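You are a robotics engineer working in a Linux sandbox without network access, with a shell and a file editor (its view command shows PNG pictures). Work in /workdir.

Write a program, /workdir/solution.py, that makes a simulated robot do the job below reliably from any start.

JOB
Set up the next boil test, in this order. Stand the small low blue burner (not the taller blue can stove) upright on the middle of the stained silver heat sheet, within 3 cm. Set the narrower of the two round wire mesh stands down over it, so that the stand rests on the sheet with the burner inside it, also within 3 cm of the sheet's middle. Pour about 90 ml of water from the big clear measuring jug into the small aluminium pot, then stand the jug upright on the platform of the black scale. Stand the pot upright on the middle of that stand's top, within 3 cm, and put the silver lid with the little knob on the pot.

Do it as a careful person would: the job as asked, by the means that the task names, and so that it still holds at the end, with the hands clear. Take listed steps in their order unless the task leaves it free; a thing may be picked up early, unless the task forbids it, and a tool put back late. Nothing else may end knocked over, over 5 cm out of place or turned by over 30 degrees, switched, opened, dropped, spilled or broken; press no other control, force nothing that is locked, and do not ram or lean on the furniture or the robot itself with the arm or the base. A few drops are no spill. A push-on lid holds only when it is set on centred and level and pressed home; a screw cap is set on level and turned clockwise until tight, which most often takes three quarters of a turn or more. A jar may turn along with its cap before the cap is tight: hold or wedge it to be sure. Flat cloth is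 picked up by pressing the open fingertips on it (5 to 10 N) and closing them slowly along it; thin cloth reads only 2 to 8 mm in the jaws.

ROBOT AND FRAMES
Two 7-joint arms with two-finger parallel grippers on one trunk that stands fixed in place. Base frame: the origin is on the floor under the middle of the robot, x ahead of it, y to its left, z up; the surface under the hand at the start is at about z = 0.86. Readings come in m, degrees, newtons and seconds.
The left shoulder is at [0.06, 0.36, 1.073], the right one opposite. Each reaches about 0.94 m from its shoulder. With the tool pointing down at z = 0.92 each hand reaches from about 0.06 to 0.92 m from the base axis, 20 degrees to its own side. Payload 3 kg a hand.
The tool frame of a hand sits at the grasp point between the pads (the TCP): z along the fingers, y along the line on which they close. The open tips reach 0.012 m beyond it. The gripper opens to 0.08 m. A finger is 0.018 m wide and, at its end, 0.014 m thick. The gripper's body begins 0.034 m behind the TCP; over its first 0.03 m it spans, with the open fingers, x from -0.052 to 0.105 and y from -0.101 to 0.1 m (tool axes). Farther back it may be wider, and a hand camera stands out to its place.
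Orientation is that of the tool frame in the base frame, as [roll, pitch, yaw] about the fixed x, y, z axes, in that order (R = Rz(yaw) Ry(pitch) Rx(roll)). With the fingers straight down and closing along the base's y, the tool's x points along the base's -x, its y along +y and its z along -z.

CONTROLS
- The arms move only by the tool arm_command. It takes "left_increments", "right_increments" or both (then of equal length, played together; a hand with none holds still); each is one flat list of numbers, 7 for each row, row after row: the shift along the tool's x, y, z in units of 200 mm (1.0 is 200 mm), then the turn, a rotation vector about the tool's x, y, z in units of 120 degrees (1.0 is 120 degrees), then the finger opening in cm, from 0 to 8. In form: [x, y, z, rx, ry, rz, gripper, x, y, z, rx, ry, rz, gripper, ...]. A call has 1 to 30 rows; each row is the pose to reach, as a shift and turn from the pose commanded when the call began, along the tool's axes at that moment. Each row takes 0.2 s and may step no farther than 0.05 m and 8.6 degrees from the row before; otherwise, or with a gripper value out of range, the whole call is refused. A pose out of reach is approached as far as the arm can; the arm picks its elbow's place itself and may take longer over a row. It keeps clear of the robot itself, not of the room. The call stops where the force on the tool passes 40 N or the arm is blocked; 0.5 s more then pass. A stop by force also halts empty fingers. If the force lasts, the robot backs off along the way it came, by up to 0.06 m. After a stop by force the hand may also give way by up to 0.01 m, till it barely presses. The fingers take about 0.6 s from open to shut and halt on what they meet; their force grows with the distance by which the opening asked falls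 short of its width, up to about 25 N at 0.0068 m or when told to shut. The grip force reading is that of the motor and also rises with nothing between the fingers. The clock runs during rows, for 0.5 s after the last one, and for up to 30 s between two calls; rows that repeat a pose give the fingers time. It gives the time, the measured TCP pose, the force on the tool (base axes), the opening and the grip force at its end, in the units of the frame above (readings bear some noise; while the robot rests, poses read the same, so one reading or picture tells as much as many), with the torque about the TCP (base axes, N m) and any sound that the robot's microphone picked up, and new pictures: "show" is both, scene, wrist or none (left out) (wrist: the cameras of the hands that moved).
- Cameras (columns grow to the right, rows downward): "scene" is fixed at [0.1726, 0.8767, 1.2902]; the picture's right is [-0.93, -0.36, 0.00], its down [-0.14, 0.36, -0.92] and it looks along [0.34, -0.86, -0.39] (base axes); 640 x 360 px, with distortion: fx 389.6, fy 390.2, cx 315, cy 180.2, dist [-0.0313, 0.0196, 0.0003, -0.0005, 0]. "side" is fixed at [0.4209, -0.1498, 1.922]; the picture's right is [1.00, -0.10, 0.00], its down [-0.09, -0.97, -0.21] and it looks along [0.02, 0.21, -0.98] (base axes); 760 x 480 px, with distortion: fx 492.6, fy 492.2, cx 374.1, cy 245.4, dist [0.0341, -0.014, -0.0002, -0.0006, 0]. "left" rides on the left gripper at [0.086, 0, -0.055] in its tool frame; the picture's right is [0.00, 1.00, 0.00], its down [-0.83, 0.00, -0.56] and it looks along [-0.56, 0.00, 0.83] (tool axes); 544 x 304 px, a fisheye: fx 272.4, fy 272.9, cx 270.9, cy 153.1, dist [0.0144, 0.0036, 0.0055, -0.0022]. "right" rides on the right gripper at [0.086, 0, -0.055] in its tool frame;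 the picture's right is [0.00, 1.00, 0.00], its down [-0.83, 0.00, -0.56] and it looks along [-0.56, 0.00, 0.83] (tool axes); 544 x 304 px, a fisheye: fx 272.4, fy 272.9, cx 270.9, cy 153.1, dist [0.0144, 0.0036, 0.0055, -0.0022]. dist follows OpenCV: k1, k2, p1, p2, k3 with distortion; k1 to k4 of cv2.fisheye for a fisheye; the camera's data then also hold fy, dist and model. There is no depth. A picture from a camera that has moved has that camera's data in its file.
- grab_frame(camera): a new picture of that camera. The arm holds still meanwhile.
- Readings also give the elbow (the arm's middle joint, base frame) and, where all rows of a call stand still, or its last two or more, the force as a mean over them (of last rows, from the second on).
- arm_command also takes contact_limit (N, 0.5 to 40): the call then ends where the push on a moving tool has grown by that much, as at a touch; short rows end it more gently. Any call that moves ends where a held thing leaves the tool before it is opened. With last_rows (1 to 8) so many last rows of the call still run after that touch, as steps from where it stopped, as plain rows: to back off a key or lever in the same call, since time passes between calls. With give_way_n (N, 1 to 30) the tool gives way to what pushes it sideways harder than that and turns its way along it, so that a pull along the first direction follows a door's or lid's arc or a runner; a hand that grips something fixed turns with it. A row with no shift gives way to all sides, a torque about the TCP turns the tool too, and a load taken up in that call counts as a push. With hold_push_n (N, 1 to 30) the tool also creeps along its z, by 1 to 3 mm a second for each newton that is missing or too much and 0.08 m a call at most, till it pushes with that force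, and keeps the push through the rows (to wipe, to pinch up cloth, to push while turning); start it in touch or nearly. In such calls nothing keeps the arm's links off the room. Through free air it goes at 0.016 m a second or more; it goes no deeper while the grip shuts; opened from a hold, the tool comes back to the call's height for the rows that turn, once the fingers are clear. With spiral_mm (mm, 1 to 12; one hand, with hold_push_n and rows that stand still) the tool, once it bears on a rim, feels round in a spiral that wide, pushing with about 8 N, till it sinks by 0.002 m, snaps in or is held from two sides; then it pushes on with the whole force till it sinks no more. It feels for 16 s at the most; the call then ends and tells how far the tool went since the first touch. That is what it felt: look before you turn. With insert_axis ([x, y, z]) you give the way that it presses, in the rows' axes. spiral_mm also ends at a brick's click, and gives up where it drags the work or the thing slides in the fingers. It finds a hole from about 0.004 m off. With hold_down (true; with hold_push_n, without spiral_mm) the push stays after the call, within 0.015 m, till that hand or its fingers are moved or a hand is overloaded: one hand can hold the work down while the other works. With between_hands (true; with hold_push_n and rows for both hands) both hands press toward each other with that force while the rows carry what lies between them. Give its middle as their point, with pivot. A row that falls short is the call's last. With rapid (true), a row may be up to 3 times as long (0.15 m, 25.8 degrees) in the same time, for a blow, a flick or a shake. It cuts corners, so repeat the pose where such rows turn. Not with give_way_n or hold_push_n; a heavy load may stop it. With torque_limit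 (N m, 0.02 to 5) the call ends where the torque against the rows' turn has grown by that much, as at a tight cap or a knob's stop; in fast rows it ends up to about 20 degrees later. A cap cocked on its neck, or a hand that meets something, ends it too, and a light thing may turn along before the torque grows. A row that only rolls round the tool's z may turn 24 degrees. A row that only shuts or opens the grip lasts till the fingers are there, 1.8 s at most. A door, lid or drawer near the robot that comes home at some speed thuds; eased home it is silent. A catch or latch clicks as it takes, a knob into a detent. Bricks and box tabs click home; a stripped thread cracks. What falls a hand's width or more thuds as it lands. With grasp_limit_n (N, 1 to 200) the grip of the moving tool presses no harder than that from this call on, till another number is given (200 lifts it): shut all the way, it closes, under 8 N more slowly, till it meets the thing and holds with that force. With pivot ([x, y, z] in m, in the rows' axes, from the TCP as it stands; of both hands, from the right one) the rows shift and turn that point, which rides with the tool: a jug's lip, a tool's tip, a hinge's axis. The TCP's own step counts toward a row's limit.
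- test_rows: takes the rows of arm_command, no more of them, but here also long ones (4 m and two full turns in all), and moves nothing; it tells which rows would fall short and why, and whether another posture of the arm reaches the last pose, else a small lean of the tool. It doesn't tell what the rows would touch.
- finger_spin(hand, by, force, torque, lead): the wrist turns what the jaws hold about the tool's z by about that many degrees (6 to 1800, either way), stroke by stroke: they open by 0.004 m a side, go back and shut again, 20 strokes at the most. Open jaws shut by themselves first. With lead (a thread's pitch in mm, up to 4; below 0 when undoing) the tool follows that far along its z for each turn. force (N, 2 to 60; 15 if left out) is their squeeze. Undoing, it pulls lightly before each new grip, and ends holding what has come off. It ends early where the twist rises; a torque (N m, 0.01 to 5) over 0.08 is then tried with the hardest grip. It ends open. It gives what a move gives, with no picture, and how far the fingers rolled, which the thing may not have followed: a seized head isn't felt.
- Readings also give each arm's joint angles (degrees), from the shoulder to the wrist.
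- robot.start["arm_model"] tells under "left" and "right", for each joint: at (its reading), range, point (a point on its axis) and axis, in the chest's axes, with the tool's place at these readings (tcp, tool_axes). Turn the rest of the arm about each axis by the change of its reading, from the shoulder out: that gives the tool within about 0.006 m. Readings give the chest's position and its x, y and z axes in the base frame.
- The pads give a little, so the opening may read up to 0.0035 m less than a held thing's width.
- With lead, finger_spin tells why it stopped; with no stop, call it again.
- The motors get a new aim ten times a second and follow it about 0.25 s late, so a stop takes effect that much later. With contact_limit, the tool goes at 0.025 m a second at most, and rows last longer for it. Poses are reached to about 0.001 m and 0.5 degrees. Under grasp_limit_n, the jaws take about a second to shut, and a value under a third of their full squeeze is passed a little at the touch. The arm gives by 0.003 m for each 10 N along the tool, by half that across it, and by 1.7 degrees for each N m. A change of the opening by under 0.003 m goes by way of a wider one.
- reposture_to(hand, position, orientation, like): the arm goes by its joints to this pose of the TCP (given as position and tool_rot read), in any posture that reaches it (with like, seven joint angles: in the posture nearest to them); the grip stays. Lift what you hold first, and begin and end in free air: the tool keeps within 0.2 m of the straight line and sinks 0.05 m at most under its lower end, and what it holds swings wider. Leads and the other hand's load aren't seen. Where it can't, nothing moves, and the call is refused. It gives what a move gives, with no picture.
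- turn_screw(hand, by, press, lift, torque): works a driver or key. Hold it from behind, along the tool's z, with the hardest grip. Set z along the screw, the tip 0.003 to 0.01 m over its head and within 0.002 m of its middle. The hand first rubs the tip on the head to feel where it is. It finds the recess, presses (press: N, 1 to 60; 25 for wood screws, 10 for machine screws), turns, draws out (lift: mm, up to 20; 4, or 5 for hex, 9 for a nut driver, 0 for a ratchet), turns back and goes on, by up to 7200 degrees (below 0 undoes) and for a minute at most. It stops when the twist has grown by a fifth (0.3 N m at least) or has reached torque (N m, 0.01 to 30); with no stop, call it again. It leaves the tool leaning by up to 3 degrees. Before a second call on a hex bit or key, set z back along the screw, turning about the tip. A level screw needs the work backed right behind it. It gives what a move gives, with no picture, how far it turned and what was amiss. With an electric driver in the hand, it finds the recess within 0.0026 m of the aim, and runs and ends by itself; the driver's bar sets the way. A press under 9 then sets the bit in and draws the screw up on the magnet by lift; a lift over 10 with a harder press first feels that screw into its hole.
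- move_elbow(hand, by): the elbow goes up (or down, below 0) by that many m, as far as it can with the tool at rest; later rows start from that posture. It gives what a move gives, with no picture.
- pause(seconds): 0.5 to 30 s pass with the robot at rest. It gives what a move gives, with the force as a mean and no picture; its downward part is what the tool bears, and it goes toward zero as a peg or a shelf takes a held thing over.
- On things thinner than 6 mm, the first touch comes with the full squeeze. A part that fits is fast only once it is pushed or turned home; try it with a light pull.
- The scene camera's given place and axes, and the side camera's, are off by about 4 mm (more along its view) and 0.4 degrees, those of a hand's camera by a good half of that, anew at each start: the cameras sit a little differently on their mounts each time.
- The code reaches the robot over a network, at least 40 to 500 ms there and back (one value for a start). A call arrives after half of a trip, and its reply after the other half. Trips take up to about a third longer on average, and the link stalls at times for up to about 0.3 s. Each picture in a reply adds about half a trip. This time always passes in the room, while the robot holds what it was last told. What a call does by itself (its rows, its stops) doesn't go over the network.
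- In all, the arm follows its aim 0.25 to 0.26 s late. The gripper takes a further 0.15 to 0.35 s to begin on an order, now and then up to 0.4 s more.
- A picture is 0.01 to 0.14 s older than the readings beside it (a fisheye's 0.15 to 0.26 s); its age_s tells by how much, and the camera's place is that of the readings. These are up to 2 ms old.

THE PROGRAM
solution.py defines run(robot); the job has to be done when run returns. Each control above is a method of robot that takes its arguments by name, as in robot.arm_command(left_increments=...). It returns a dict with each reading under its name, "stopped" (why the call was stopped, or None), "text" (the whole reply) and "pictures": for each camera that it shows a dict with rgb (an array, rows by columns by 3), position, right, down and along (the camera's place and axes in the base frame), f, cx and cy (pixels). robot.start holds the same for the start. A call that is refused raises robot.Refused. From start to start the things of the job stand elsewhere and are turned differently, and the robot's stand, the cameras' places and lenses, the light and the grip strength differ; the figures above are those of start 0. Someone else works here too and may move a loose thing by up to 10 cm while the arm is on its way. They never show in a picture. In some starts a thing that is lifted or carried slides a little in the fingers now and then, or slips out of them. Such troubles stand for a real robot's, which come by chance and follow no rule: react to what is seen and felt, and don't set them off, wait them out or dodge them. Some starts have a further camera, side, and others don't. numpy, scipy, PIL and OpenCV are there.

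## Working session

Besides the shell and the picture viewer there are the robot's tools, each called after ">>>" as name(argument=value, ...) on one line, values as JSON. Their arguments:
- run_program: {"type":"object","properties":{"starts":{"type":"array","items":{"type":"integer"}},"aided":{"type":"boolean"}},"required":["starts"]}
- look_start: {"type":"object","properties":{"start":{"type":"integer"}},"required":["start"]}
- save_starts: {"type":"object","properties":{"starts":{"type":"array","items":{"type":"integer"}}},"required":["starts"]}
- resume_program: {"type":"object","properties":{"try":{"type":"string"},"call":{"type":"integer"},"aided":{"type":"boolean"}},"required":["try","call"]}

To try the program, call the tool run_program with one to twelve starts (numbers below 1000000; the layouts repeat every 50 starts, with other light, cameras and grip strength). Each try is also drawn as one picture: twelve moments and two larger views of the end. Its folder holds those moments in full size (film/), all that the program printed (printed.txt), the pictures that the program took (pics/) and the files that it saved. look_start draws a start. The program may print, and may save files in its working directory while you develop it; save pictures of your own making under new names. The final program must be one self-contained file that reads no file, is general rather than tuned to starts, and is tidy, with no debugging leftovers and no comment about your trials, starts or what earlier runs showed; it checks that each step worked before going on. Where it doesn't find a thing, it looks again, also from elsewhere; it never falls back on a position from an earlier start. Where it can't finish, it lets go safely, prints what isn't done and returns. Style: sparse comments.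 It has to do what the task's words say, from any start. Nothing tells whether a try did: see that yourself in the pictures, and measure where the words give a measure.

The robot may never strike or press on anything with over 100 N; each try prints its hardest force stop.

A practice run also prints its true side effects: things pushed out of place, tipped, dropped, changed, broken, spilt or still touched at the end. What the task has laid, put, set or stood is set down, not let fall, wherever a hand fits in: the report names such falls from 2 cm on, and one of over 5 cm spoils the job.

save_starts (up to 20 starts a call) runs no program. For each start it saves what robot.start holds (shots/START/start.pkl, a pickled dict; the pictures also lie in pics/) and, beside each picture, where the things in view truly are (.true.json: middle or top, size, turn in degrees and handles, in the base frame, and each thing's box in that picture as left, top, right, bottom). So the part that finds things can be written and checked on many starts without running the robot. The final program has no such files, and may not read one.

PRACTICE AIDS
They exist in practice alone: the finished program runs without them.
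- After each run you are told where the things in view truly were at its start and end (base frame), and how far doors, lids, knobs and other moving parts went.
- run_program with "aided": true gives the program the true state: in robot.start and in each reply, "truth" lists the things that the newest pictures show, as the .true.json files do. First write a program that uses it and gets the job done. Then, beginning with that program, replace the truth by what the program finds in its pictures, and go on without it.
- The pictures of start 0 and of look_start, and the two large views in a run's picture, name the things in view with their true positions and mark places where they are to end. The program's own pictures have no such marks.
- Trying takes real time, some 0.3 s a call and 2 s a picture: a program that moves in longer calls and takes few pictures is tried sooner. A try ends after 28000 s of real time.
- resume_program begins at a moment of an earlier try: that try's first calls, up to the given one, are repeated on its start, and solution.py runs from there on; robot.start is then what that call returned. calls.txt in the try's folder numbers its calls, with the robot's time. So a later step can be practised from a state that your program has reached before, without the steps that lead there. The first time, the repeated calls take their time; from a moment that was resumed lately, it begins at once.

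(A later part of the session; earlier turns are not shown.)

```bash
cd /workdir/dev; sed -n 420,560p job.py; cat aid.py
```

```text
            raise Again('the jug slipped out')
        self.water = max(self.full_weight - np.mean(weights), 0) / NEWTONS_PER_ML
        self.eyes.models['jug'] = jug_model(self.water)

    def glimpse_pot(self):
        """The pot as it shows through the jug, and how clearly."""
        return self.eyes.fit([self.eyes.view(self.right)], self.things['pot'], [0.002, 0.002, 0, 0, 0, 0])

    def measure_out(self, path):
        """Pours by splashes, each reckoned from the weight after the last; between them the jug stays in balance."""
        self.brim -= SAG
        self.tip(path, BALANCE)
        first, clear = self.glimpse_pot()
        for _ in range(8):
            self.gauge()
            self.poured = self.water > WATER - 6
            if self.poured:
                return
            seen, still = self.glimpse_pot()
            if apart(seen.base, first.base) > 0.006 or still < 0.75 * clear:
                raise Again('the pot has moved')
            self.splash(path, WATER - self.water if self.water > 0.25 * WATER else 0.6 * WATER)
        raise Trouble('the jug gives too little water')

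    def pour(self):
        arm = self.right
        self.hold(arm, 'jug')
        pot = self.things['pot']
        way = arm.bearing(pot.base) - 110
        yaw = arm.reachable_yaw(way + 180 - (arm.carried().yaw - arm.yaw), pot.base)
        self.travel(arm, pot.base + 0.215 * UP - 0.06 * heading(yaw) + 0.012 * heading(way), yaw)
        self.regard_load(arm)
        if apart(self.look(arm, 'pot').base, pot.base) > 0.006:
            raise Again('the pot has moved')
        path = self.pour_path(way, yaw)
        arm.move(*path[0], step=0.02)
        try:
            self.measure_out(path)
        finally:
            self.tip(path, 0)

    def place_jug(self):
        arm, scale = self.right, self.things['scale']
        self.hold(arm, 'jug')
        yaws = YAWS + 120
        yaws = yaws[abs(arm.wrist_angle(yaws, scale.base)) < 130]
        self.set_down(arm, scale.base, yaws[np.argmin(abs(yaws - arm.yaw))])

    def place_pot(self):
        arm = self.left
        self.hold(arm, 'pot')
        yaw = self.roomy_yaw('pot', self.middle + 0.037 * UP, arm.yaw)
        self.set_down(arm, self.peek(arm, 'stand', yaw, 0.02, 0.07).top, yaw)

    def place_lid(self):
        arm = self.left
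        self.fetch('lid')
        yaw = np.clip(arm.yaw, -60, 30)
        self.set_down(arm, self.peek(arm, 'pot', yaw, 0.03, 0.03).base + 0.057 * UP, yaw)

    def stands(self, name, place, within):
        thing = self.things.get(name)
        return thing is not None and apart(thing.base, place) < within and abs(thing.base[2] - place[2]) < 0.006

    def to_do(self):
        """What is left of the job, in order."""
        burner, stand, pot = map(self.last_stood, ('burner', 'stand', 'pot'))
        steps = [
            ('moving the pot aside', lambda: self.move_aside('pot'),
             self.poured or ('pot' in self.things and self.pouring_room(pot.base, 0) > -1)),
            ('the burner on the sheet', self.place_burner, self.stands('burner', self.middle, 0.022)),
            ('the stand over the burner', self.place_stand,
             self.stands('stand', burner.base, 0.012) and self.stands('stand', self.middle, 0.026)),
            ('the water in the pot', self.pour, self.poured),
            ('the jug on the scale', self.place_jug, self.stands('jug', self.things['scale'].base, 0.012)),
            ('the pot on the stand', self.place_pot, self.stands('pot', stand.top, 0.006)),
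            ('the lid on the pot', self.place_lid, self.stands('lid', pot.top, 0.004))]
        return [(label, step) for label, step, done in steps if not done]

    def work(self):
        for _ in range(30):
            try:
                if not self.surveyed:
                    self.survey()
                elif self.missing:
                    self.search(min(self.missing))
                elif self.to_do():
                    self.to_do()[0][1]()
                else:
                    return
            except Again as reason:
                self.recover(reason)
        raise Trouble('too many attempts failed')

    def recover(self, reason):
        print(f'Trying again: {reason}')
        for arm in (self.left, self.right):
            arm.pause(1)
            self.has_lost_load(arm)

    def let_go(self, arm):
        """Stands the load back where it came from, or else straight below."""
        try:
            self.put_back(arm)
        except Again:
            if arm.load:
                arm.attempt(arm.p + (TABLE - 0.01 - arm.carried().base[2]) * UP, step=0.004, contact_limit=2)
                arm.fingers(GRIPS[arm.load.name].opening)
                arm.load = None
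                arm.attempt(arm.p + HOVER * UP, step=0.012)

    def withdraw(self):
        for action in (self.let_go, self.park):
            for arm in (self.left, self.right):
                try:
                    action(arm)
                except (Again, self.robot.Refused) as reason:
                    print(f'The {arm.side} arm could not withdraw: {reason}')

    def report(self):
        undone = [label for label, _ in self.to_do()] if self.surveyed else ['all steps']
        undone += [f'finding the {name} again' for name in sorted(self.missing)]
        print('Not done: ' + '; '.join(undone) if undone else 'The boil test is set up.')
        print(f'Water poured, by weight: {self.water:.0f} ml')


def run(robot):
    job = Job(robot)
    try:
        job.work()
    except (Trouble, Again, robot.Refused) as reason:
        print(f'Stopped: {reason}')
    job.withdraw()
    job.report()


import pickle, time, traceback, sys
NAMES = {'burner': 'small blue burner', 'stand': 'small mesh pot stand', 'pot': 'aluminium pot', 'lid': 'aluminium pot lid', 'jug': 'water jug', 'scale': 'scale platform', 'sheet': 'aluminium heat sheet'}
T0 = time.time(); LOG = []; CALLS = []; NOW = [0.0]; DBG = []; TRUTH = {}; FRESH = set(); JOB = []
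np.set_printoptions(precision=1, suppress=True, linewidth=200)
def debug(*a):
    DBG.append('%.0f/%.0f ' % (NOW[0], time.time() - T0) + ' '.join(str(x) for x in a))
def true_pose(T, name):
    t = T[NAMES[name]]
    if name == 'scale': return np.array([*t['top'], t['yaw'] + 90, 0, 0])
    if name == 'sheet': return np.array([t['centre'][0] + 0.001, t['centre'][1] + 0.0055, SHEET, t['yaw'] + 90, 0, 0])
    hh = {'burner': 0.011, 'lid': 0.0105, 'pot': 0.0293, 'stand': 0.0183, 'jug': 0.0723}[name]
    b = at(t['centre'], t['centre'][2] - hh); yaw = t['yaw']
    if name == 'jug': b = b - 0.0145 * heading(yaw)
    if name == 'pot': b = b - 0.0051 * heading(yaw + 90) - 0.0018 * heading(yaw); yaw += 125
    return np.array([*b, yaw, 0, 0])
def err(t):
    if NAMES[t.name] not in TRUTH: return f'at {t.base * 1000} {t.yaw:.0f}'
    e = t.pose - true_pose(TRUTH, t.name)
    return f"err {e[:3] * 1000}" + (f" {wrap(e[3], 180 if t.name == 'stand' else 360):.0f}d" if t.name not in ('burner', 'lid') else '') + f" tilt {TRUTH[NAMES[t.name]].get('tilt')}" + ('' if NAMES[t.name] in FRESH else ' STALE')
class Spy:
    def __init__(s, robot): s._r = robot; s.start = robot.start; s.Refused = robot.Refused
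    def __getattr__(s, k):
        f = getattr(s._r, k)
        def g(**kw):
            rep = f(**kw)
            if 'time' in rep: NOW[0] = rep['time']
            CALLS.append((k, kw, {a: b for a, b in rep.items() if a != 'pictures'}))
            if rep.get('stopped') and 'as much as was asked' not in rep['stopped']: debug('STOP', rep['stopped'])
            if 'out of reach' in rep.get('text', '') and k != 'test_rows': debug('REACH', rep['text'][:200].replace('\n', ' '))
            if 'sound' in rep.get('text', ''): debug('SOUND', [l for l in rep['text'].split('\n') if 'sound' in l])
            if kw.get('hold_push_n'): debug('PUSH', kw['hold_push_n'], rep['left_position'], rep['left_wrist_force'], [(t['centre'], t.get('tilt')) for t in rep.get('truth') or [] if t['name'] in (NAMES['lid'], NAMES['pot'], NAMES['stand'])])
            if k == 'grab_frame' and rep.get('truth'):
                now = {t['name']: t for t in rep['truth']}; FRESH.clear(); FRESH.update(now)
                mine = [NAMES[a.load.name] for a in (JOB[0].left, JOB[0].right) if a.load]
                for n, t in now.items():
                    if n in TRUTH and 'centre' in t and norm(np.subtract(t['centre'], TRUTH[n]['centre'])[:2]) > 0.003 and n not in mine:
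                        debug('   MOVED', n, TRUTH[n]['centre'], '->', t['centre'], t['yaw'], t.get('tilt'))
                TRUTH.update(now)
            return rep
        return g
def hook(cls, name, before=None, after=None):
    f = getattr(cls, name)
    def g(self, *a, **k):
        if before: before(self, *a, **k)
        r = f(self, *a, **k)
        if after: after(r, self, *a, **k)
        return r
    setattr(cls, name, g)
def on_view(v, eyes, arm, picture=None):
    f = sys._getframe(2); tag = f.f_code.co_name + '<' + f.f_back.f_code.co_name + '<' + f.f_back.f_back.f_code.co_name
    J = JOB[0]
    LOG.append(dict(tag=tag, cam=arm.side, pic=v.picture, state={k: x for k, x in arm.reading.items() if k not in ('pictures', 'text', 'truth')}, truth=dict(TRUTH), now=list(FRESH), t=NOW[0],
                    load=arm.load and (arm.load.name, arm.carried().pose), things={n: t.pose for n, t in J.things.items()}, water=J.water))
    debug('pic', len(LOG) - 1, tag)
hook(Eyes, 'view', after=on_view)
hook(Eyes, 'fit', after=lambda r, e, views, t, sp: debug('  fit', t.name, f'{r[1]:.2f}', 'shift', (r[0].base - t.base) * 1000, err(r[0]) if not (t.name in HANDLES) else err(r[0]), r[0].lean if sp[4] else ''))
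hook(Eyes, 'orient', after=lambda r, e, views, t: t.name in HANDLES and abs(wrap(r.yaw - t.yaw)) > 3 and debug('  orient', t.name, f'{t.yaw:.0f}->{r.yaw:.0f}', err(r)))
hook(Eyes, 'seek', before=lambda e, views, n, *a: debug('  seek', n))
hook(Job, 'gauge', after=lambda r, j: debug('gauge', round(j.water, 1)))
hook(Arm, 'weigh', after=lambda r, a, s: debug('weigh', s, r))
hook(Arm, 'fingers', after=lambda r, a, o, *f: debug('fingers', o, a.read('opening'), a.load and err(a.carried())))
hook(Job, 'recover', before=lambda j, reason: debug('SETBACK', reason))
hook(Job, 'splash', before=lambda j, p, a: debug('splash', round(a, 1), 'from', round(j.brim, 2)), after=lambda r, j, p, a: debug('splashed to', round(j.brim, 2)))
for _n in ('survey', 'search', 'move_aside', 'place_burner', 'place_stand', 'pour', 'place_jug', 'place_pot', 'place_lid'):
    hook(Job, _n, before=lambda j, *a, _n=_n: debug('==', _n, *a))
hook(Job, 'set_down', before=lambda j, arm, base, yaw, **k: debug('set_down', arm.load.name, base * 1000, round(yaw)))
_run = globals().get('run')
def run(robot):
    robot = Spy(robot); TRUTH.update({t['name']: t for t in robot.start.get('truth') or []})
    hook(Job, '__init__', after=lambda r, j, rb: JOB.append(j))
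    try:
        _run(robot) if _run else Job(robot).work()
    except Exception:
        debug(traceback.format_exc()); print(traceback.format_exc()[-150:])
    debug('end', 'water', round(JOB[0].water, 1), 'setbacks', [d.split(' ', 2)[2][:60] for d in DBG if 'SETBACK' in d])
    pickle.dump((LOG, {s: (c.mount, c.wood) for s, c in JOB[0].eyes.cameras.items()}), open('log.pkl', 'wb')); pickle.dump(CALLS, open('calls.pkl', 'wb')); open('dbg.txt', 'w').write('\n'.join(DBG) + '\n')
    print(DBG[-1][:300])
```

```bash
cd /workdir/dev; cat view.py fit.py eyes.py
```

```text
# Pictures

def blur(image, sigma):
    return cv2.GaussianBlur(image, (0, 0), sigma)


def sample(image, uv):
    """Bilinear look-up of pixel positions of any shape."""
    flat = uv.reshape(-1, 2).astype(np.float32)
    padded = np.resize(flat, (-(-len(flat) // 1024) * 1024, 2)).reshape(-1, 1024, 2)
    values = cv2.remap(image, padded, None, cv2.INTER_LINEAR, borderMode=cv2.BORDER_REPLICATE)
    return values.reshape(-1, *image.shape[2:])[:len(flat)].reshape(uv.shape[:-1] + image.shape[2:])


def tones(picture):
    """Brightness, redness and blueness, on a log scale."""
    logs = np.log(picture['rgb'].astype(np.float32) + 12)
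    return blur(logs.mean(2), 0.6), blur(logs[..., 0] - logs[..., 1], 1), blur(logs[..., 2] - logs[..., 1], 1)


class Camera:
    """What is learnt about a wrist camera: the bench's colour in it and its mount's shift (m) and turn (degrees)."""

    def __init__(self, picture):
        light, red, blue = tones(picture)
        wood = red > np.percentile(red, 80)
        self.wood = [np.median(tone[wood]) for tone in (light, red, blue)]
        self.mount = np.zeros(6)


class View:
    """A wrist camera's picture with its geometry and colour cues."""

    def __init__(self, picture, camera, tool, opening):
        self.picture, self.camera = picture, camera
        self.remount()
        self.light, self.red, self.blue = (tone - wood for tone, wood in zip(tones(picture), camera.wood))
        self.wiry = blur(np.minimum(cv2.morphologyEx(self.light, cv2.MORPH_BLACKHAT, np.ones((5, 5))), 0.06), 2)
        self.colour = np.dstack([self.light, 2 * self.red, 2 * self.blue])
        self.free = np.zeros_like(self.light)
        self.free[2:-2, 2:-2] = 1
        profile = ((-0.002, 0.013), (0.015, 0.013), (-0.002, -0.006), (0.026, -0.018), (0.012, -0.034), (0.03, -0.034))
        for side in (-1, 1):
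            finger = np.array([(x, side * (opening / 2 + y), z) for x in (-0.011, 0.011) for y, z in profile])
            self.free = self.without(tool[0] + finger @ tool[1].T).free

    def without(self, points):
        """The same view, blind to what the points enclose."""
        view = copy(self)
        view.free = self.free.copy()
        cv2.fillConvexPoly(view.free, cv2.convexHull(self.project(points).astype(np.int32)), 0)
        return view

    def shows(self, points):
        return sample(self.free, self.project(points)).mean(-1)

    def remount(self):
        axes = np.array([self.picture[k] for k in ('right', 'down', 'along')])
        self.origin = self.picture['position'] + self.camera.mount[:3] @ axes
        self.axes = turn(self.camera.mount[3:], 1) @ axes

    def distort(self, theta):
        return theta * np.polyval([*self.picture['dist'][::-1], 1], theta * theta)

    def project(self, points):
        x, y, z = np.moveaxis((points - self.origin) @ self.axes.T, -1, 0)
        r = np.hypot(x, y) + 1e-9
        scale = self.distort(np.arctan2(r, z)) / r
        c = self.picture
        return np.stack([c['cx'] + c['f'] * x * scale, c['cy'] + c['fy'] * y * scale], -1)

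    def on_plane(self, uv, z):
        c = self.picture
        xy = (uv - [c['cx'], c['cy']]) / [c['f'], c['fy']]
        bent = norm(xy) + 1e-9
        theta = bent
        for _ in range(6):
            theta = theta * bent / self.distort(theta)
        rays = np.concatenate([xy * (np.sin(theta) / bent)[..., None], np.cos(theta)[..., None]], -1) @ self.axes
        return self.origin + rays * ((z - self.origin[2]) / rays[..., 2])[..., None]


def calibrate(views, height):
    """Corrects the camera's mount so that the bench's grain agrees between its views; height gives the surface."""
    middle = np.mean([v.on_plane(np.array([v.picture['cx'], v.picture['cy']]), TABLE) for v in views], 0)
    span = np.arange(-0.25, 0.25, 0.001)
    grid = middle + np.stack(np.broadcast_arrays(span[None], span[:, None], 0.0), -1)
    maps = []
    for v in views:
        uv = v.project(grid)
        grain = sample(v.light, uv)
        grain = blur(grain, 1.2) - blur(grain, 5)
        grain /= np.sqrt(blur(grain ** 2, 10)) + 0.004
        usable = (sample(v.free, uv) > 0.99) & (norm(grid - v.origin) < 1.7 * (v.origin[2] - TABLE))
        maps.append((np.clip(128 + 40 * grain, 0, 255).astype(np.uint8), cv2.erode(usable.astype(np.uint8), np.ones((21, 21)))))
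    pairs = []
    for i, j in zip(*np.triu_indices(len(views), 1)):
        a = cv2.goodFeaturesToTrack(maps[i][0], 300, 0.05, 10, mask=maps[i][1] & maps[j][1], blockSize=13)
        if a is None:
            continue
        b, *_ = cv2.calcOpticalFlowPyrLK(maps[i][0], maps[j][0], a, None, winSize=(25, 25), maxLevel=1)
        a, b = a[:, 0], b[:, 0]
        alike = np.array([cv2.matchTemplate(*(cv2.getRectSubPix(maps[k][0], (25, 25), tuple(map(float, c))) for k, c in ((i, p), (j, q))),
                                            cv2.TM_CCOEFF_NORMED)[0, 0] for p, q in zip(a, b)])
        keep = (alike > 0.75) & (norm(a - b) < 12)
        a, b = (middle + np.pad(span[0] + 0.001 * c[keep], ((0, 0), (0, 1))) for c in (a, b))
        pairs.append((views[i], views[i].project(a), views[j], views[j].project(b), height(a)))

    def misfit(mount):
        views[0].camera.mount = mount
        for v in views:
            v.remount()
        gaps = [(v.on_plane(p, z) - w.on_plane(q, z))[:, :2].ravel() / 0.0005 for v, p, w, q, z in pairs]
        return np.concatenate([*gaps, mount / np.repeat([0.002, 0.25], 3)])

    mount = np.zeros(6)
    for scale in (4, 0.7):
        mount = least_squares(misfit, mount, loss='cauchy', f_scale=scale, x_scale=np.repeat([0.002, 0.25], 3)).x
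    misfit(mount)


# Models of the things: curves and patches that a picture has to show

@dataclass
class Cue:
    kind: str
    weight: float
    points: np.ndarray
    along: np.ndarray = None
    facing: bool = False


def circle(kind, weight, r, z, arc=None, across=None, count=36):
    """A level ring, or an oval with across; an arc (from, to) is counted from the side nearest the camera."""
    a = np.linspace(*arc, count // 2) if arc else np.arange(count) * 360 / count
    size = np.array([r, across or r, 0])
    return Cue(kind, weight, heading(a) * size + z * UP, heading(a + 90) * size / r, arc is not None)


def lines(kind, weight, ends, count=8, facing=False):
    ends = np.array(ends, float)
    share = (np.arange(count)[:, None, None] + 0.5) / count
    way = ends[:, 1] - ends[:, 0]
    return Cue(kind, weight, (ends[:, 0] + share * way).reshape(-1, 3), np.tile(way / norm(way)[:, None], (count, 1)), facing)


def both_sides(a, b):
    return [(a, b), (np.multiply(a, [1, -1, 1]), np.multiply(b, [1, -1, 1]))]


def border(corners, z):
    corners = [(x, y, z) for x, y in corners]
    return list(zip(corners, corners[1:] + corners[:1]))


def jug_model(poured):
    level = 0.0438 - 0.000125 * poured
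    return [circle('tint', 2, 0.0513, level, count=48), circle('tint', 1, 0.0505, 0.004, (-75, 75)),
            circle('grey', 1, 0.04, level, count=16), circle('faint', 1, 0.0586, 0.145, count=48)]


SHEET_CORNERS = [(-0.119, 0.180), (-0.119, -0.189), (0.118, -0.137), (0.118, -0.022), (0.056, 0.180)]
SCALE_CORNERS = [(0.058, 0.060), (-0.107, 0.060), (-0.107, -0.060), (0.058, -0.060)]
DISPLAY_CORNERS = [(-0.067, 0.026), (-0.091, 0.026), (-0.091, -0.026), (-0.067, -0.026)]
PATCHES = ('grey', 'wood', 'blue', 'brown', 'black', 'wiry', 'smooth')

MODELS = {
    'sheet': [lines('edge', 2, border(SHEET_CORNERS, 0), 12),
              lines('grey', 1, border(np.multiply(SHEET_CORNERS, 0.9), 0)),
              lines('wood', 1, border(np.multiply(SHEET_CORNERS, 1.1), 0))],
    'scale': [lines('edge', 1, border(SCALE_CORNERS, -0.002)), lines('edge', 1, border(DISPLAY_CORNERS, -0.002), 4),
              lines('grey', 1, border(np.multiply(SCALE_CORNERS, 0.85), 0)),
              lines('wood', 1, border(np.multiply(SCALE_CORNERS, 1.4), -0.018))],
    'burner': [circle('edge', 1, 0.0247, 0.0195), circle('edge', 1.5, 0.0147, 0.022),
               circle('edge', 0.7, 0.0239, 0.001, (-70, 70)), circle('blue', 0.7, 0.0235, 0.008, (-50, 50), count=12),
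               circle('black', 0.5, 0.010, 0.021, count=10), circle('grey', 0.5, 0.020, 0.021, count=12)],
    'lid': [circle('edge', 2.5, 0.0337, 0.0032), circle('edge', 0.7, 0.0068, 0.0193, (70, 290)),
            circle('grey', 0.7, 0.027, 0.004, count=16), circle('brown', 1, 0.003, 0.02, count=6)],
    'pot': [circle('bright', 2, 0.0322, 0.058, count=60), circle('brink', 2.5, 0.0313, 0.058, count=60),
            circle('edge', 0.5, 0.0321, 0.0003, (-70, 70)), circle('grey', 1, 0.025, 0.058, count=12)],
    'stand': [circle('line', 1, r, z, across=across, count=48) for r, across, z in (
        (0.0351, 0.0274, 0.0007), (0.0346, 0.027, 0.0123), (0.034, 0.0269, 0.024), (0.0335, 0.0267, 0.0357))],
    'jug': jug_model(0),
}
HANDLES = {
    'pot': [lines('edge', 1, both_sides((0.035, 0.0044, 0.0453), (0.0477, 0.0044, 0.0414))),
            lines('edge', 1, both_sides((0.0477, 0.0044, 0.0414), (0.0498, 0.0044, 0.0253))),
            lines('edge', 0.5, both_sides((0.0498, 0.0044, 0.0253), (0.035, 0.0044, 0.0189)))],
    'jug': [lines('tint', 2, both_sides((0.060, 0.0115, 0.134), (0.090, 0.0115, 0.134))),
            lines('tint', 1, both_sides((0.0914, 0.0115, 0.10), (0.0904, 0.0111, 0.04))),
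            lines('tint', 1, both_sides((0.1007, 0.0097, 0.12), (0.0985, 0.0086, 0.04))),
            lines('faint', 1, both_sides((-0.070, 0.006, 0.145), (-0.048, 0.034, 0.145)))],
}
WIRE = [circle('wiry', 1, 0.03, 0.008, count=8), circle('wiry', 1, 0.03, 0.028, count=8),
        circle('smooth', 0.5, 0.055, 0.018, count=8)]


def response(view, kind, uv, across):
    """How well the picture shows the cue at these pixels, from 0 to 1."""
    if kind in ('grey', 'wood'):
        grey = np.clip(-sample(view.red, uv) / 0.12 - 0.8, 0, 1)
        return grey if kind == 'grey' else 1 - grey
    if kind == 'blue':
        return np.clip(sample(view.blue, uv) / 0.25 - 1, 0, 1)
    if kind == 'brown':
        return np.clip(-sample(view.blue, uv) / 0.1 - 0.3, 0, 1)
    if kind == 'black':
        return np.clip(-sample(view.light, uv) / 0.4 - 0.7, 0, 1)
    if kind in ('wiry', 'smooth'):
        wiry = np.clip(sample(view.wiry, uv) / 0.015, 0, 1)
        return wiry if kind == 'wiry' else 1 - wiry
    lengthwise = across[..., ::-1] * [1, -1]
    if kind in ('edge', 'tint'):
        image, scale = (view.colour, 0.15) if kind == 'edge' else (view.red[..., None], 0.03)
        step, rough = (norm(np.atleast_3d(sample(image, uv + d) - sample(image, uv - d))) for d in (across, lengthwise))
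        value = np.maximum(step - rough, 0) / scale
    elif kind == 'brink':
        value = np.maximum(sample(view.light, uv - across) - sample(view.light, uv + across), 0) / 0.1
    else:
        image = {'bright': view.light, 'line': -view.light, 'faint': view.light - 3 * view.red}[kind]
        middle = sample(image, uv)
        a, b, c, d = (middle - sample(image, uv + k * way) for way in (across, lengthwise) for k in (-1.6, 1.6))
        value = np.maximum(a + b - (0.5 if kind == 'bright' else 1) * abs(a - b) - 0.5 * abs(c + d), 0) / 0.04
    return value / (1 + value)


def score(views, cues, poses, reach=1.0):
    """Geometric mean of the cues' responses for each pose: x, y, z, yaw, and leans about x and y."""
    lean = Rotation.from_rotvec(np.pad(poses[:, 4:], ((0, 0), (0, 1))), degrees=True).as_matrix()
    total = 0
    for cue in cues:
        shown, seen = 0.008, 0.08
        for view in views:
            yaw = azimuth(np.einsum('kji,kj->ki', lean, view.origin - poses[:, :3])) if cue.facing else poses[:, 3]
            axes = np.stack([heading(yaw), heading(yaw + 90), np.broadcast_to(UP, (len(poses), 3))], 1) @ lean.transpose(0, 2, 1)
            points = poses[:, None, :3] + cue.points @ axes
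            uv = view.project(points)
            across = None
            if cue.kind not in PATCHES:
                way = view.project(points + 1e-4 * cue.along @ axes) - uv
                across = reach * way[..., ::-1] * [1, -1] / (norm(way)[..., None] + 1e-12)
            visible = sample(view.free, uv)
            shown += (visible * response(view, cue.kind, uv, across)).mean(1)
            seen += visible.mean(1)
        total += cue.weight * np.log(shown / seen + 0.03)
    return np.exp(total / sum(cue.weight for cue in cues))


def refine(views, cues, pose, spread, rounds=10):
    """Best pose near the given one, and its score; spread is the doubt in each of the pose's numbers."""
    random = np.random.default_rng(0)
    free = np.flatnonzero(spread)
    cover = np.diag(np.square(spread)[free])
    best = np.array(pose, float)
    for k in range(rounds):
        poses = np.tile(best, (60 * len(free) + (500 if k == 0 else 0), 1))
        poses[1:, free] = random.multivariate_normal(best[free], cover, len(poses) - 1)
        scores = score(views, cues, poses, 2.0 if k < 2 else 1.4)
        top = poses[np.argsort(-scores)[:6 * len(free)]]
        gaps = (top - top[0])[:, free]
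        best, cover = top[0], 0.25 * cover + 0.75 * gaps.T @ gaps / len(gaps)
    return best, scores.max()


SCANS = {'sheet': (0.02, 15, 360), 'scale': (0.012, 15, 360), 'stand': (0.003, 30, 180), 'burner': (0.004, 1, 1),
         'lid': (0.003, 1, 1), 'pot': (0.004, 1, 1), 'jug': (0.005, 1, 1)}


def detect(views, cues, scan, low, high, z):
    """Best pose of the thing between two corners on the bench, and its score."""
    step, turn_step, period = scan
    axes = np.meshgrid(np.arange(low[0], high[0], step), np.arange(low[1], high[1], step), z, np.arange(0, period, turn_step), 0, 0)
    poses = np.stack(axes, -1).reshape(-1, 6)
    patches = [c for c in cues if c.kind in PATCHES] or WIRE
    rough = np.concatenate([score(views, patches, part) for part in np.array_split(poses, len(poses) // 5000 + 1)])
    poses = poses[np.argsort(-rough)[:max(3000, len(poses) // 20)]]
    spread = np.array([0.6 * step, 0.6 * step, 0, 0.5 * turn_step * (period > 1), 0, 0])
    poses = poses[np.argsort(-score(views, cues, poses, 2.0))[:200]]
    poses = np.tile(poses, (10, 1)) + 0.7 * spread * np.random.default_rng(0).normal(size=(10 * len(poses), 6))
    poses = poses[np.argsort(-score(views, cues, poses, 2.0))]
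    found = []
    while len(poses) and len(found) < 3:
        found.append(refine(views, cues, poses[0], 0.7 * spread, 7))
        poses = poses[norm(poses[:, :2] - poses[0, :2]) > 0.015]
    return max(found, key=lambda f: f[1])


# Finding things

SURE = {'sheet': 0.7, 'scale': 0.7, 'burner': 0.6, 'lid': 0.6, 'pot': 0.55, 'stand': 0.29, 'jug': 0.49}
BENCH = np.array([[0.15, -0.6], [0.92, 0.65]])


class Eyes:
    def __init__(self, robot):
        self.robot = robot
        self.cameras = {}
        self.models = dict(MODELS)
        self.sheet = None

    def view(self, arm, picture=None):
        if picture is None:
            arm.pause(0.5)
            picture = self.robot.grab_frame(camera=arm.side)['pictures'][arm.side]
        if arm.side not in self.cameras:
            self.cameras[arm.side] = Camera(picture)
        return View(picture, self.cameras[arm.side], arm.measured(), arm.read('opening'))

    def inset(self, points):
        """How far the points lie inside the sheet's border."""
        corners = np.pad(SHEET_CORNERS, ((0, 0), (0, 1))) @ self.sheet.axes.T + self.sheet.base
        polygon = corners[:, :2].astype(np.float32)
        return np.array([cv2.pointPolygonTest(polygon, (float(p[0]), float(p[1])), True) for p in points])

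    def surface(self, points):
        return np.where(self.inset(points) > 0, SHEET, TABLE)

    def fit(self, views, thing, spread):
        pose, sure = refine(views, self.models[thing.name], thing.pose, spread)
        return posed(thing.name, pose), sure

    def confirm(self, views, thing, strict=0.8):
        """The thing, if it is at about the place expected."""
        spin = {'stand': 6, 'sheet': 2, 'scale': 2}.get(thing.name, 0)
        seen, sure = self.fit(views, thing, [0.003, 0.003, 0, spin, 0, 0])
        if sure > strict * SURE[thing.name] and apart(seen.base, thing.base) < 0.008:
            return self.orient(views, seen)
        return None

    def seek(self, views, name, area=BENCH, yaw=0.0, strict=1.0):
        """The thing, wherever it stands within the area."""
        z = {'sheet': SHEET, 'scale': PLATFORM}.get(name, TABLE + 0.001)
        pose = detect(views, self.models[name], SCANS[name], *area, z)[0]
        if name in HANDLES:
            pose[3] = yaw
        if name not in ('sheet', 'scale'):
            pose[2] = self.surface([pose])[0]
        return self.confirm(views, posed(name, pose), strict)

    def orient(self, views, thing):
        """Turns the thing to where its handle shows."""
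        if thing.name not in HANDLES:
            return thing
        if thing.name == 'pot':
            views = [v.without(thing.base + ring(0.0345, 0.058)) for v in views]
        turns = np.arange(-180, 180, 1.0)
        poses = thing.pose + np.outer(turns, [0, 0, 0, 1, 0, 0])
        scores = score(views, HANDLES[thing.name], poses, 1.4)
        best = np.argmax(scores * np.where(abs(turns) < 20, 1.4, 1))
        return posed(thing.name, poses[best]) if scores[best] > 0.27 else thing

    def held(self, view, thing):
        """The thing as it hangs in the hand; it counts as leaning only if that fits clearly better."""
        spin = 3 * (thing.name == 'stand')
        seen, sure = self.fit([view], thing, [0.002, 0.002, 0.003, spin, 0, 0])
        leaning, surer = self.fit([view], seen, [0.004, 0.004, 0.005, spin, 5, 5])
        if surer > 1.18 * sure and thing.name != 'jug':
            seen, sure = leaning, surer
        return seen if sure > 0.8 * SURE[thing.name] else None

    def bare(self, views, spots):
        """Which spots some view shows as empty wood."""
        poses = np.pad(spots, ((0, 0), (0, 3)))
        patch = Cue('wood', 1, np.concatenate([ring(r, 0, 16) for r in (0.015, 0.03, 0.045)]))
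        return np.max([score([v], [patch], poses) for v in views], 0) > 0.93
```

```bash
cd /workdir/dev; cat x3.py; echo ------; cat old/job_015.py | sed -n '/def pour_path/,/def place_jug/p'; cat sm.sh; cat w2.py; ls /workdir; ls /workdir/runs 2>/dev/null | tail -20
```

```text
def run(robot):
    job = Job(robot); arm = job.right
    job.has_lost_load = lambda arm: False
    for n in ('jug', 'pot', 'scale', 'lid', 'burner', 'stand'):
        if NAMES[n] in TRUTH: job.things[n] = posed(n, true_pose(TRUTH, n))
    job.eyes.sheet = posed('sheet', true_pose(TRUTH, 'sheet'))
    job.hold(arm, 'jug')
    def say(what):
        pos, R = arm.measured()
        j = [x for x in arm.reading['truth'] if x['name'] == 'water jug'][0]
        debug('PROBE', what, f"op {arm.read('opening') * 1000:.1f} ff {arm.read('finger_force')}", (R.T @ (np.array(j['centre']) - pos)) * 1000, 'tilt', j['tilt'], 'yaw', j['yaw'], R.T @ arm.read('moment') * 100)
    say('lifted')
    spot = np.array([0.45, -0.05, 1.03])
    way = arm.bearing(spot) - 110
    for delta in (28, 0):
        yaw = arm.reachable_yaw(way + 180 - delta - (arm.carried().yaw - arm.yaw), spot)
        arm.move(at(arm.p, 1.12), step=0.02)
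        job.travel(arm, at(spot, 1.12), yaw); say(f'up {delta}')
        job.eyes.view(arm)
        for k in range(7):
            arm.move(R=turn(heading(way + 90), 50) @ arm.level(yaw), swing=2.5); say('tipped')
            if k == 0: job.eyes.view(arm)
            arm.move(R=arm.level(yaw), swing=2.5); say('upright')
    job.put_back(arm)
------
    def pour_path(self, way, yaw, tilts):
        """Poses that tip the jug toward the heading way, its lip over the pot and as low as is safe."""
        arm, load = self.right, self.right.load
        axes = np.array([turn(heading(way + 90), tilt) @ arm.level(yaw) for tilt in tilts])
        lips = at(self.things['pot'].base, 0) + np.interp(tilts, [0, 50], [0.10, -0.008])[:, None] * heading(way)
        places = lips - axes @ (load.offset + load.axes @ JUG_LIP)
        skin = places[:, None] + (load.offset + JUG_SKIN @ load.axes.T) @ axes.transpose(0, 2, 1)
        heights = np.maximum(headroom(skin, self.others(), 0.017), TABLE + 0.028 - skin[..., 2].min(1))
        heights = np.max(heights - 0.004 * abs(tilts - tilts[:, None]), 1)
        return list(zip(places + heights[:, None] * UP, axes))

    def tip(self, way, yaw, start, end):
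        """Tips the jug briskly to just short of the tilt start, slowly on to end, and rights it again."""
        arm = self.right
        slow = start - 2.5
        tilts = np.concatenate([np.linspace(0, slow - 3, 27), np.linspace(slow - 2, slow, 3),
                                np.linspace(slow, end, int((end - slow) / 0.2) + 1)])
        path = self.pour_path(way, yaw, tilts)
        arm.move(*path[0], step=0.02)
        self.last_tilt = end
        stopped = arm.follow(path[:30]) or arm.follow(path[30:] + path[-1:] * 10)
        back = path[np.argmin([angle(R, arm.R) for _, R in path])::-1]
        if arm.follow(back[:-30:5] + back[-30:]) or stopped:
            self.last_tilt = None
            raise Again('the pour was cut short')

    def gauge(self):
        """Weighs the jug to learn how much has left it; the nearer the mark, the longer."""
        arm = self.right
        if self.full_weight is None:
            self.full_weight = np.mean([arm.weigh(30) for _ in range(3)])
            return
        weights = [arm.weigh(30)]
        if self.full_weight - weights[0] > 0.4 * WATER * NEWTONS_PER_ML:
            weights.append(arm.weigh(30))
        if arm.read('opening') < 0.004:
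            raise Again('the jug slipped out')
        self.water = max(self.full_weight - np.mean(weights), 0) / NEWTONS_PER_ML
        self.eyes.models['jug'] = jug_model(self.water)
        if self.last_tilt is not None:
            self.onset = self.last_tilt - self.water / ML_PER_DEGREE

    def pour(self):
        """One careful splash; the next one is measured out from what this one gave."""
        arm = self.right
        self.hold(arm, 'jug')
        pot = self.things['pot']
        way = arm.bearing(pot.base) - 110
        yaw = arm.reachable_yaw(way + 180 - (arm.carried().yaw - arm.yaw), pot.base)
        self.travel(arm, pot.base + 0.215 * UP - 0.06 * heading(yaw) + 0.012 * heading(way), yaw)
        self.gauge()
        self.regard_load(arm)
        if apart(self.look(arm, 'pot').base, pot.base) > 0.006:
            raise Again('the pot has moved')
        self.poured = self.water > WATER - 7
        if not self.poured:
            goal = WATER if self.water > 0.3 * WATER else 0.55 * WATER
            self.tip(way, yaw, self.onset + self.water / ML_PER_DEGREE, self.onset + goal / ML_PER_DEGREE)

    def place_jug(self):
#!/bin/bash
# short digest of runs
for d in /workdir/runs/$1*; do echo "# ${d##*/}"; grep -E "MOVED|SETBACK|STOP|REACH|SOUND|Error|gauge|splashed|== search| end " $d/dbg.txt | sed 's#/[0-9]* # #' | cut -c1-${2:-130} | tr '\n' ';'; echo; grep -A1 "glimpse" $d/dbg.txt | grep "fit pot" | awk '{printf "%s ", $4}'; grep "fit lid" $d/dbg.txt | tail -1 | sed 's/.*err/lid err/'; done
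from lib import *
runs=sys.argv[1:]
H=np.arange(0.002,0.056,0.00025)
def wall(v,p):
    a=azimuth(p[:3]-v.origin)+np.arange(-55,55,2.0)
    P=p[:3]+0.0312*heading(a)[None]+H[:,None,None]*UP
    return sample(v.picture['rgb'].astype(np.float32),v.project(P))
out=[]
for k,r in enumerate(runs):
    L=load(r); ref=None
    for i,l in enumerate(L):
        if l['tag'].startswith('look<pour'):
            v=mk(l); p,s=refine([v],MODELS['pot'],true_pose(l['truth'],'pot'),[.001,.001,0,0,0,0])
            w=wall(v,p)
            if ref is None: ref=w; continue
            im=np.full((len(H),130,3),255,np.uint8)
            for h in range(5,56,5):
                y=len(H)-1-int((h/1000-0.002)/0.00025); im[y]=200; cv2.putText(im,str(h),(0,y),0,0.3,(0,0,0))
            im[:,30]=150
            for c,col in enumerate(((0,0,255),(0,160,0),(255,0,0))):
                d=np.median((w-ref)[...,c],1); cv2.polylines(im,[np.stack([30+3*d,len(H)-1-np.arange(len(H))],1).astype(np.int32)],False,col)
            cv2.putText(im,f'{r[4:]} {i}',(35,10),0,0.35,(0,0,0))
            out.append(np.hstack([np.clip(w[::-1,:,::-1]*1.6,0,255).astype(np.uint8),np.clip(100+4*(w-ref)[::-1,:,::-1],0,255).astype(np.uint8),im]))
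mont(out,4,scale=1.6)
dev
m.png
m2.png
pics
runs
shots
solution.py
start0
t2.py
tab.py
013_start23
013_start34
013_start35
013_start38
014_start0
014_start1
015_start22
015_start24
015_start26
015_start35
016_start2
016_start24
017_start2
017_start3
018_start20
018_start26
018_start35
018_start5
019_start26
019_start35
```

```bash
cd /workdir/runs; grep PROBE 019_start26/dbg.txt | sed 's#/[0-9]* PROBE##' | cut -c1-120; grep -v PROBE 019_start26/dbg.txt | cut -c1-150 | head -30; ls 019_start26/pics
```

```text
26 lifted op 4.4 ff 40.7 [ -5.9 -39.7  45.2] tilt 1 yaw -71.0 [-21.8  -5.5  -1.6]
37 up 28 op 4.4 ff 40.8 [ -5.3 -39.5  44.8] tilt 1 yaw 81.0 [-22.8   1.9   1. ]
44 tipped op 4.4 ff 41.3 [ -6.  -39.4  44.3] tilt 50 yaw 69.0 [5.4 1.2 2.8]
52 upright op 4.4 ff 41.0 [ -6.  -39.6  45.5] tilt 1 yaw 81.0 [-24.    2.8   2.8]
57 tipped op 4.4 ff 41.3 [ -5.6 -39.5  44.6] tilt 50 yaw 69.0 [ 3.2 -0.   0. ]
62 upright op 4.4 ff 41.2 [ -6.2 -39.8  45.4] tilt 1 yaw 81.0 [-23.7  -1.7  -1.8]
67 tipped op 4.4 ff 40.7 [ -5.6 -39.9  44.8] tilt 50 yaw 69.0 [5.1 0.4 0.5]
72 upright op 4.0 ff 41.3 [ -8.6 -39.8  45.1] tilt 4 yaw 79.0 [-25.    2.3   1.8]
78 tipped op 4.0 ff 41.1 [ -8.9 -40.3  45.4] tilt 50 yaw 66.0 [ 2.2  1.9 -2.3]
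83 upright op 4.0 ff 41.1 [ -8.5 -39.8  46.1] tilt 4 yaw 79.0 [-25.6   1.1   1.9]
88 tipped op 4.0 ff 41.0 [ -9.1 -39.9  44.8] tilt 50 yaw 66.0 [6.3 2.9 1.6]
93 upright op 4.0 ff 40.6 [ -9.4 -39.6  45.4] tilt 4 yaw 79.0 [-25.    5.3  -2.4]
98 tipped op 4.0 ff 41.5 [ -8.8 -40.   44.9] tilt 50 yaw 66.0 [6.3 5.8 3.2]
104 upright op 4.0 ff 41.6 [ -9.1 -39.8  45. ] tilt 4 yaw 79.0 [-21.5   1.2  -2. ]
109 tipped op 4.0 ff 41.4 [ -8.8 -39.4  45.7] tilt 50 yaw 66.0 [ 6.3 -0.  -0. ]
114 upright op 4.0 ff 40.7 [ -8.9 -39.3  46. ] tilt 4 yaw 79.0 [-22.5   1.   -0.1]
118 up 0 op 4.0 ff 40.4 [ -8.8 -40.   45.6] tilt 4 yaw 107.0 [-22.7   2.1  -1.1]
125 tipped op 4.0 ff 41.5 [ -8.4 -39.3  45.3] tilt 52 yaw 107.0 [0.2 8.6 6.3]
132 upright op 4.0 ff 41.0 [ -8.6 -39.4  45.5] tilt 4 yaw 107.0 [-26.4   5.4  -2.3]
137 tipped op 4.0 ff 40.5 [ -8.5 -40.6  45.9] tilt 52 yaw 107.0 [ 3.3 13.1 10.3]
142 upright op 4.0 ff 41.0 [ -8.6 -39.4  46. ] tilt 3 yaw 107.0 [-23.5   4.4   2.6]
147 tipped op 4.0 ff 40.8 [ -9.1 -39.7  45.4] tilt 52 yaw 107.0 [ 1.  15.8  5.3]
153 upright op 4.0 ff 40.9 [ -8.6 -39.6  46.1] tilt 3 yaw 108.0 [-24.   -0.9  -0.9]
158 tipped op 4.0 ff 40.5 [ -8.3 -40.4  45.3] tilt 52 yaw 107.0 [-1.6  9.7  9.8]
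163 upright op 4.0 ff 40.9 [ -8.1 -39.4  45.8] tilt 3 yaw 107.0 [-20.5   1.3  -3.2]
168 tipped op 4.0 ff 40.7 [ -8.  -40.1  45.1] tilt 52 yaw 107.0 [7.3 9.1 8.9]
174 upright op 4.0 ff 41.1 [ -8.3 -39.7  45.6] tilt 3 yaw 108.0 [-21.2  -0.6   1. ]
179 tipped op 2.9 ff 41.4 [ -6.7 -39.7  46.6] tilt 51 yaw 100.0 [ 0.5  9.7 11.6]
184 upright op 2.9 ff 41.0 [ -6.7 -39.9  46.1] tilt 1 yaw 104.0 [-22.7   0.5  -2.1]
189 tipped op 3.1 ff 41.3 [ -6.8 -40.4  46.7] tilt 50 yaw 100.0 [ 0.8 11.   6.7]
194 upright op 3.1 ff 40.7 [ -7.  -40.3  46.6] tilt 1 yaw 103.0 [-22.    2.9   0.9]
12/12 pic 0 look<hold<run
12/12   fit jug 0.63 shift [-1.6 -0.7  0. ] err [-1.6 -0.7  0. ] 0d tilt 0 
16/18 pic 1 look<hold<run
16/18   fit jug 0.56 shift [ 0.1 -0.1  0. ] err [-1.5 -0.8  0. ] 1d tilt 0 
23/25 fingers 0 0.0044 None
26/31 pic 2 regard_load<hold<run
26/31   fit jug 0.55 shift [ 0.1 -0.5 -0.2] err [-1.1 -1.1 -0.5] -1d tilt 1 
26/31   fit jug 0.55 shift [0. 0. 0.] err [-1.1 -1.1 -0.5] -1d tilt 1 [-0.5 -0.2]
39/51 pic 3 run<run<<module>
46/62 pic 4 run<run<<module>
119/195 pic 5 run<run<<module>
126/218 pic 6 run<run<<module>
194/452 set_down jug [353.   48.  859.7] 226
202/474 pic 7 regard_load<set_down<g
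202/474   fit jug 0.51 shift [-0.7 -0.5 -2.1] err [-2.5 -1.1 -0.7] 6d tilt 1 
202/474   fit jug 0.57 shift [-0.1 -0.4  0.1] err [-2.6 -1.5 -0.6] 6d tilt 1 [-1.1  0.4]
209/486 fingers 0.036 0.0358 None
213/492 pic 8 look<set_down<g
213/492   fit jug 0.64 shift [ 2.1 -0.9  0. ] err [-0.9 -1.1  0. ] 6d tilt 0 
213/492   orient jug -72->-77 err [-0.9 -1.1  0. ] 1d tilt 0
213/492 end water 0.0 setbacks []
000_left.json
000_left.png
000_right.json
000_right.png
000_scene.json
000_scene.png
000_side.json
000_side.png
006_right.json
006_right.png
010_right.json
010_right.png
018_right.json
018_right.png
024_right.json
024_right.png
028_right.json
028_right.png
057_right.json
057_right.png
061_right.json
061_right.png
084_right.json
084_right.png
091_right.json
091_right.png
```

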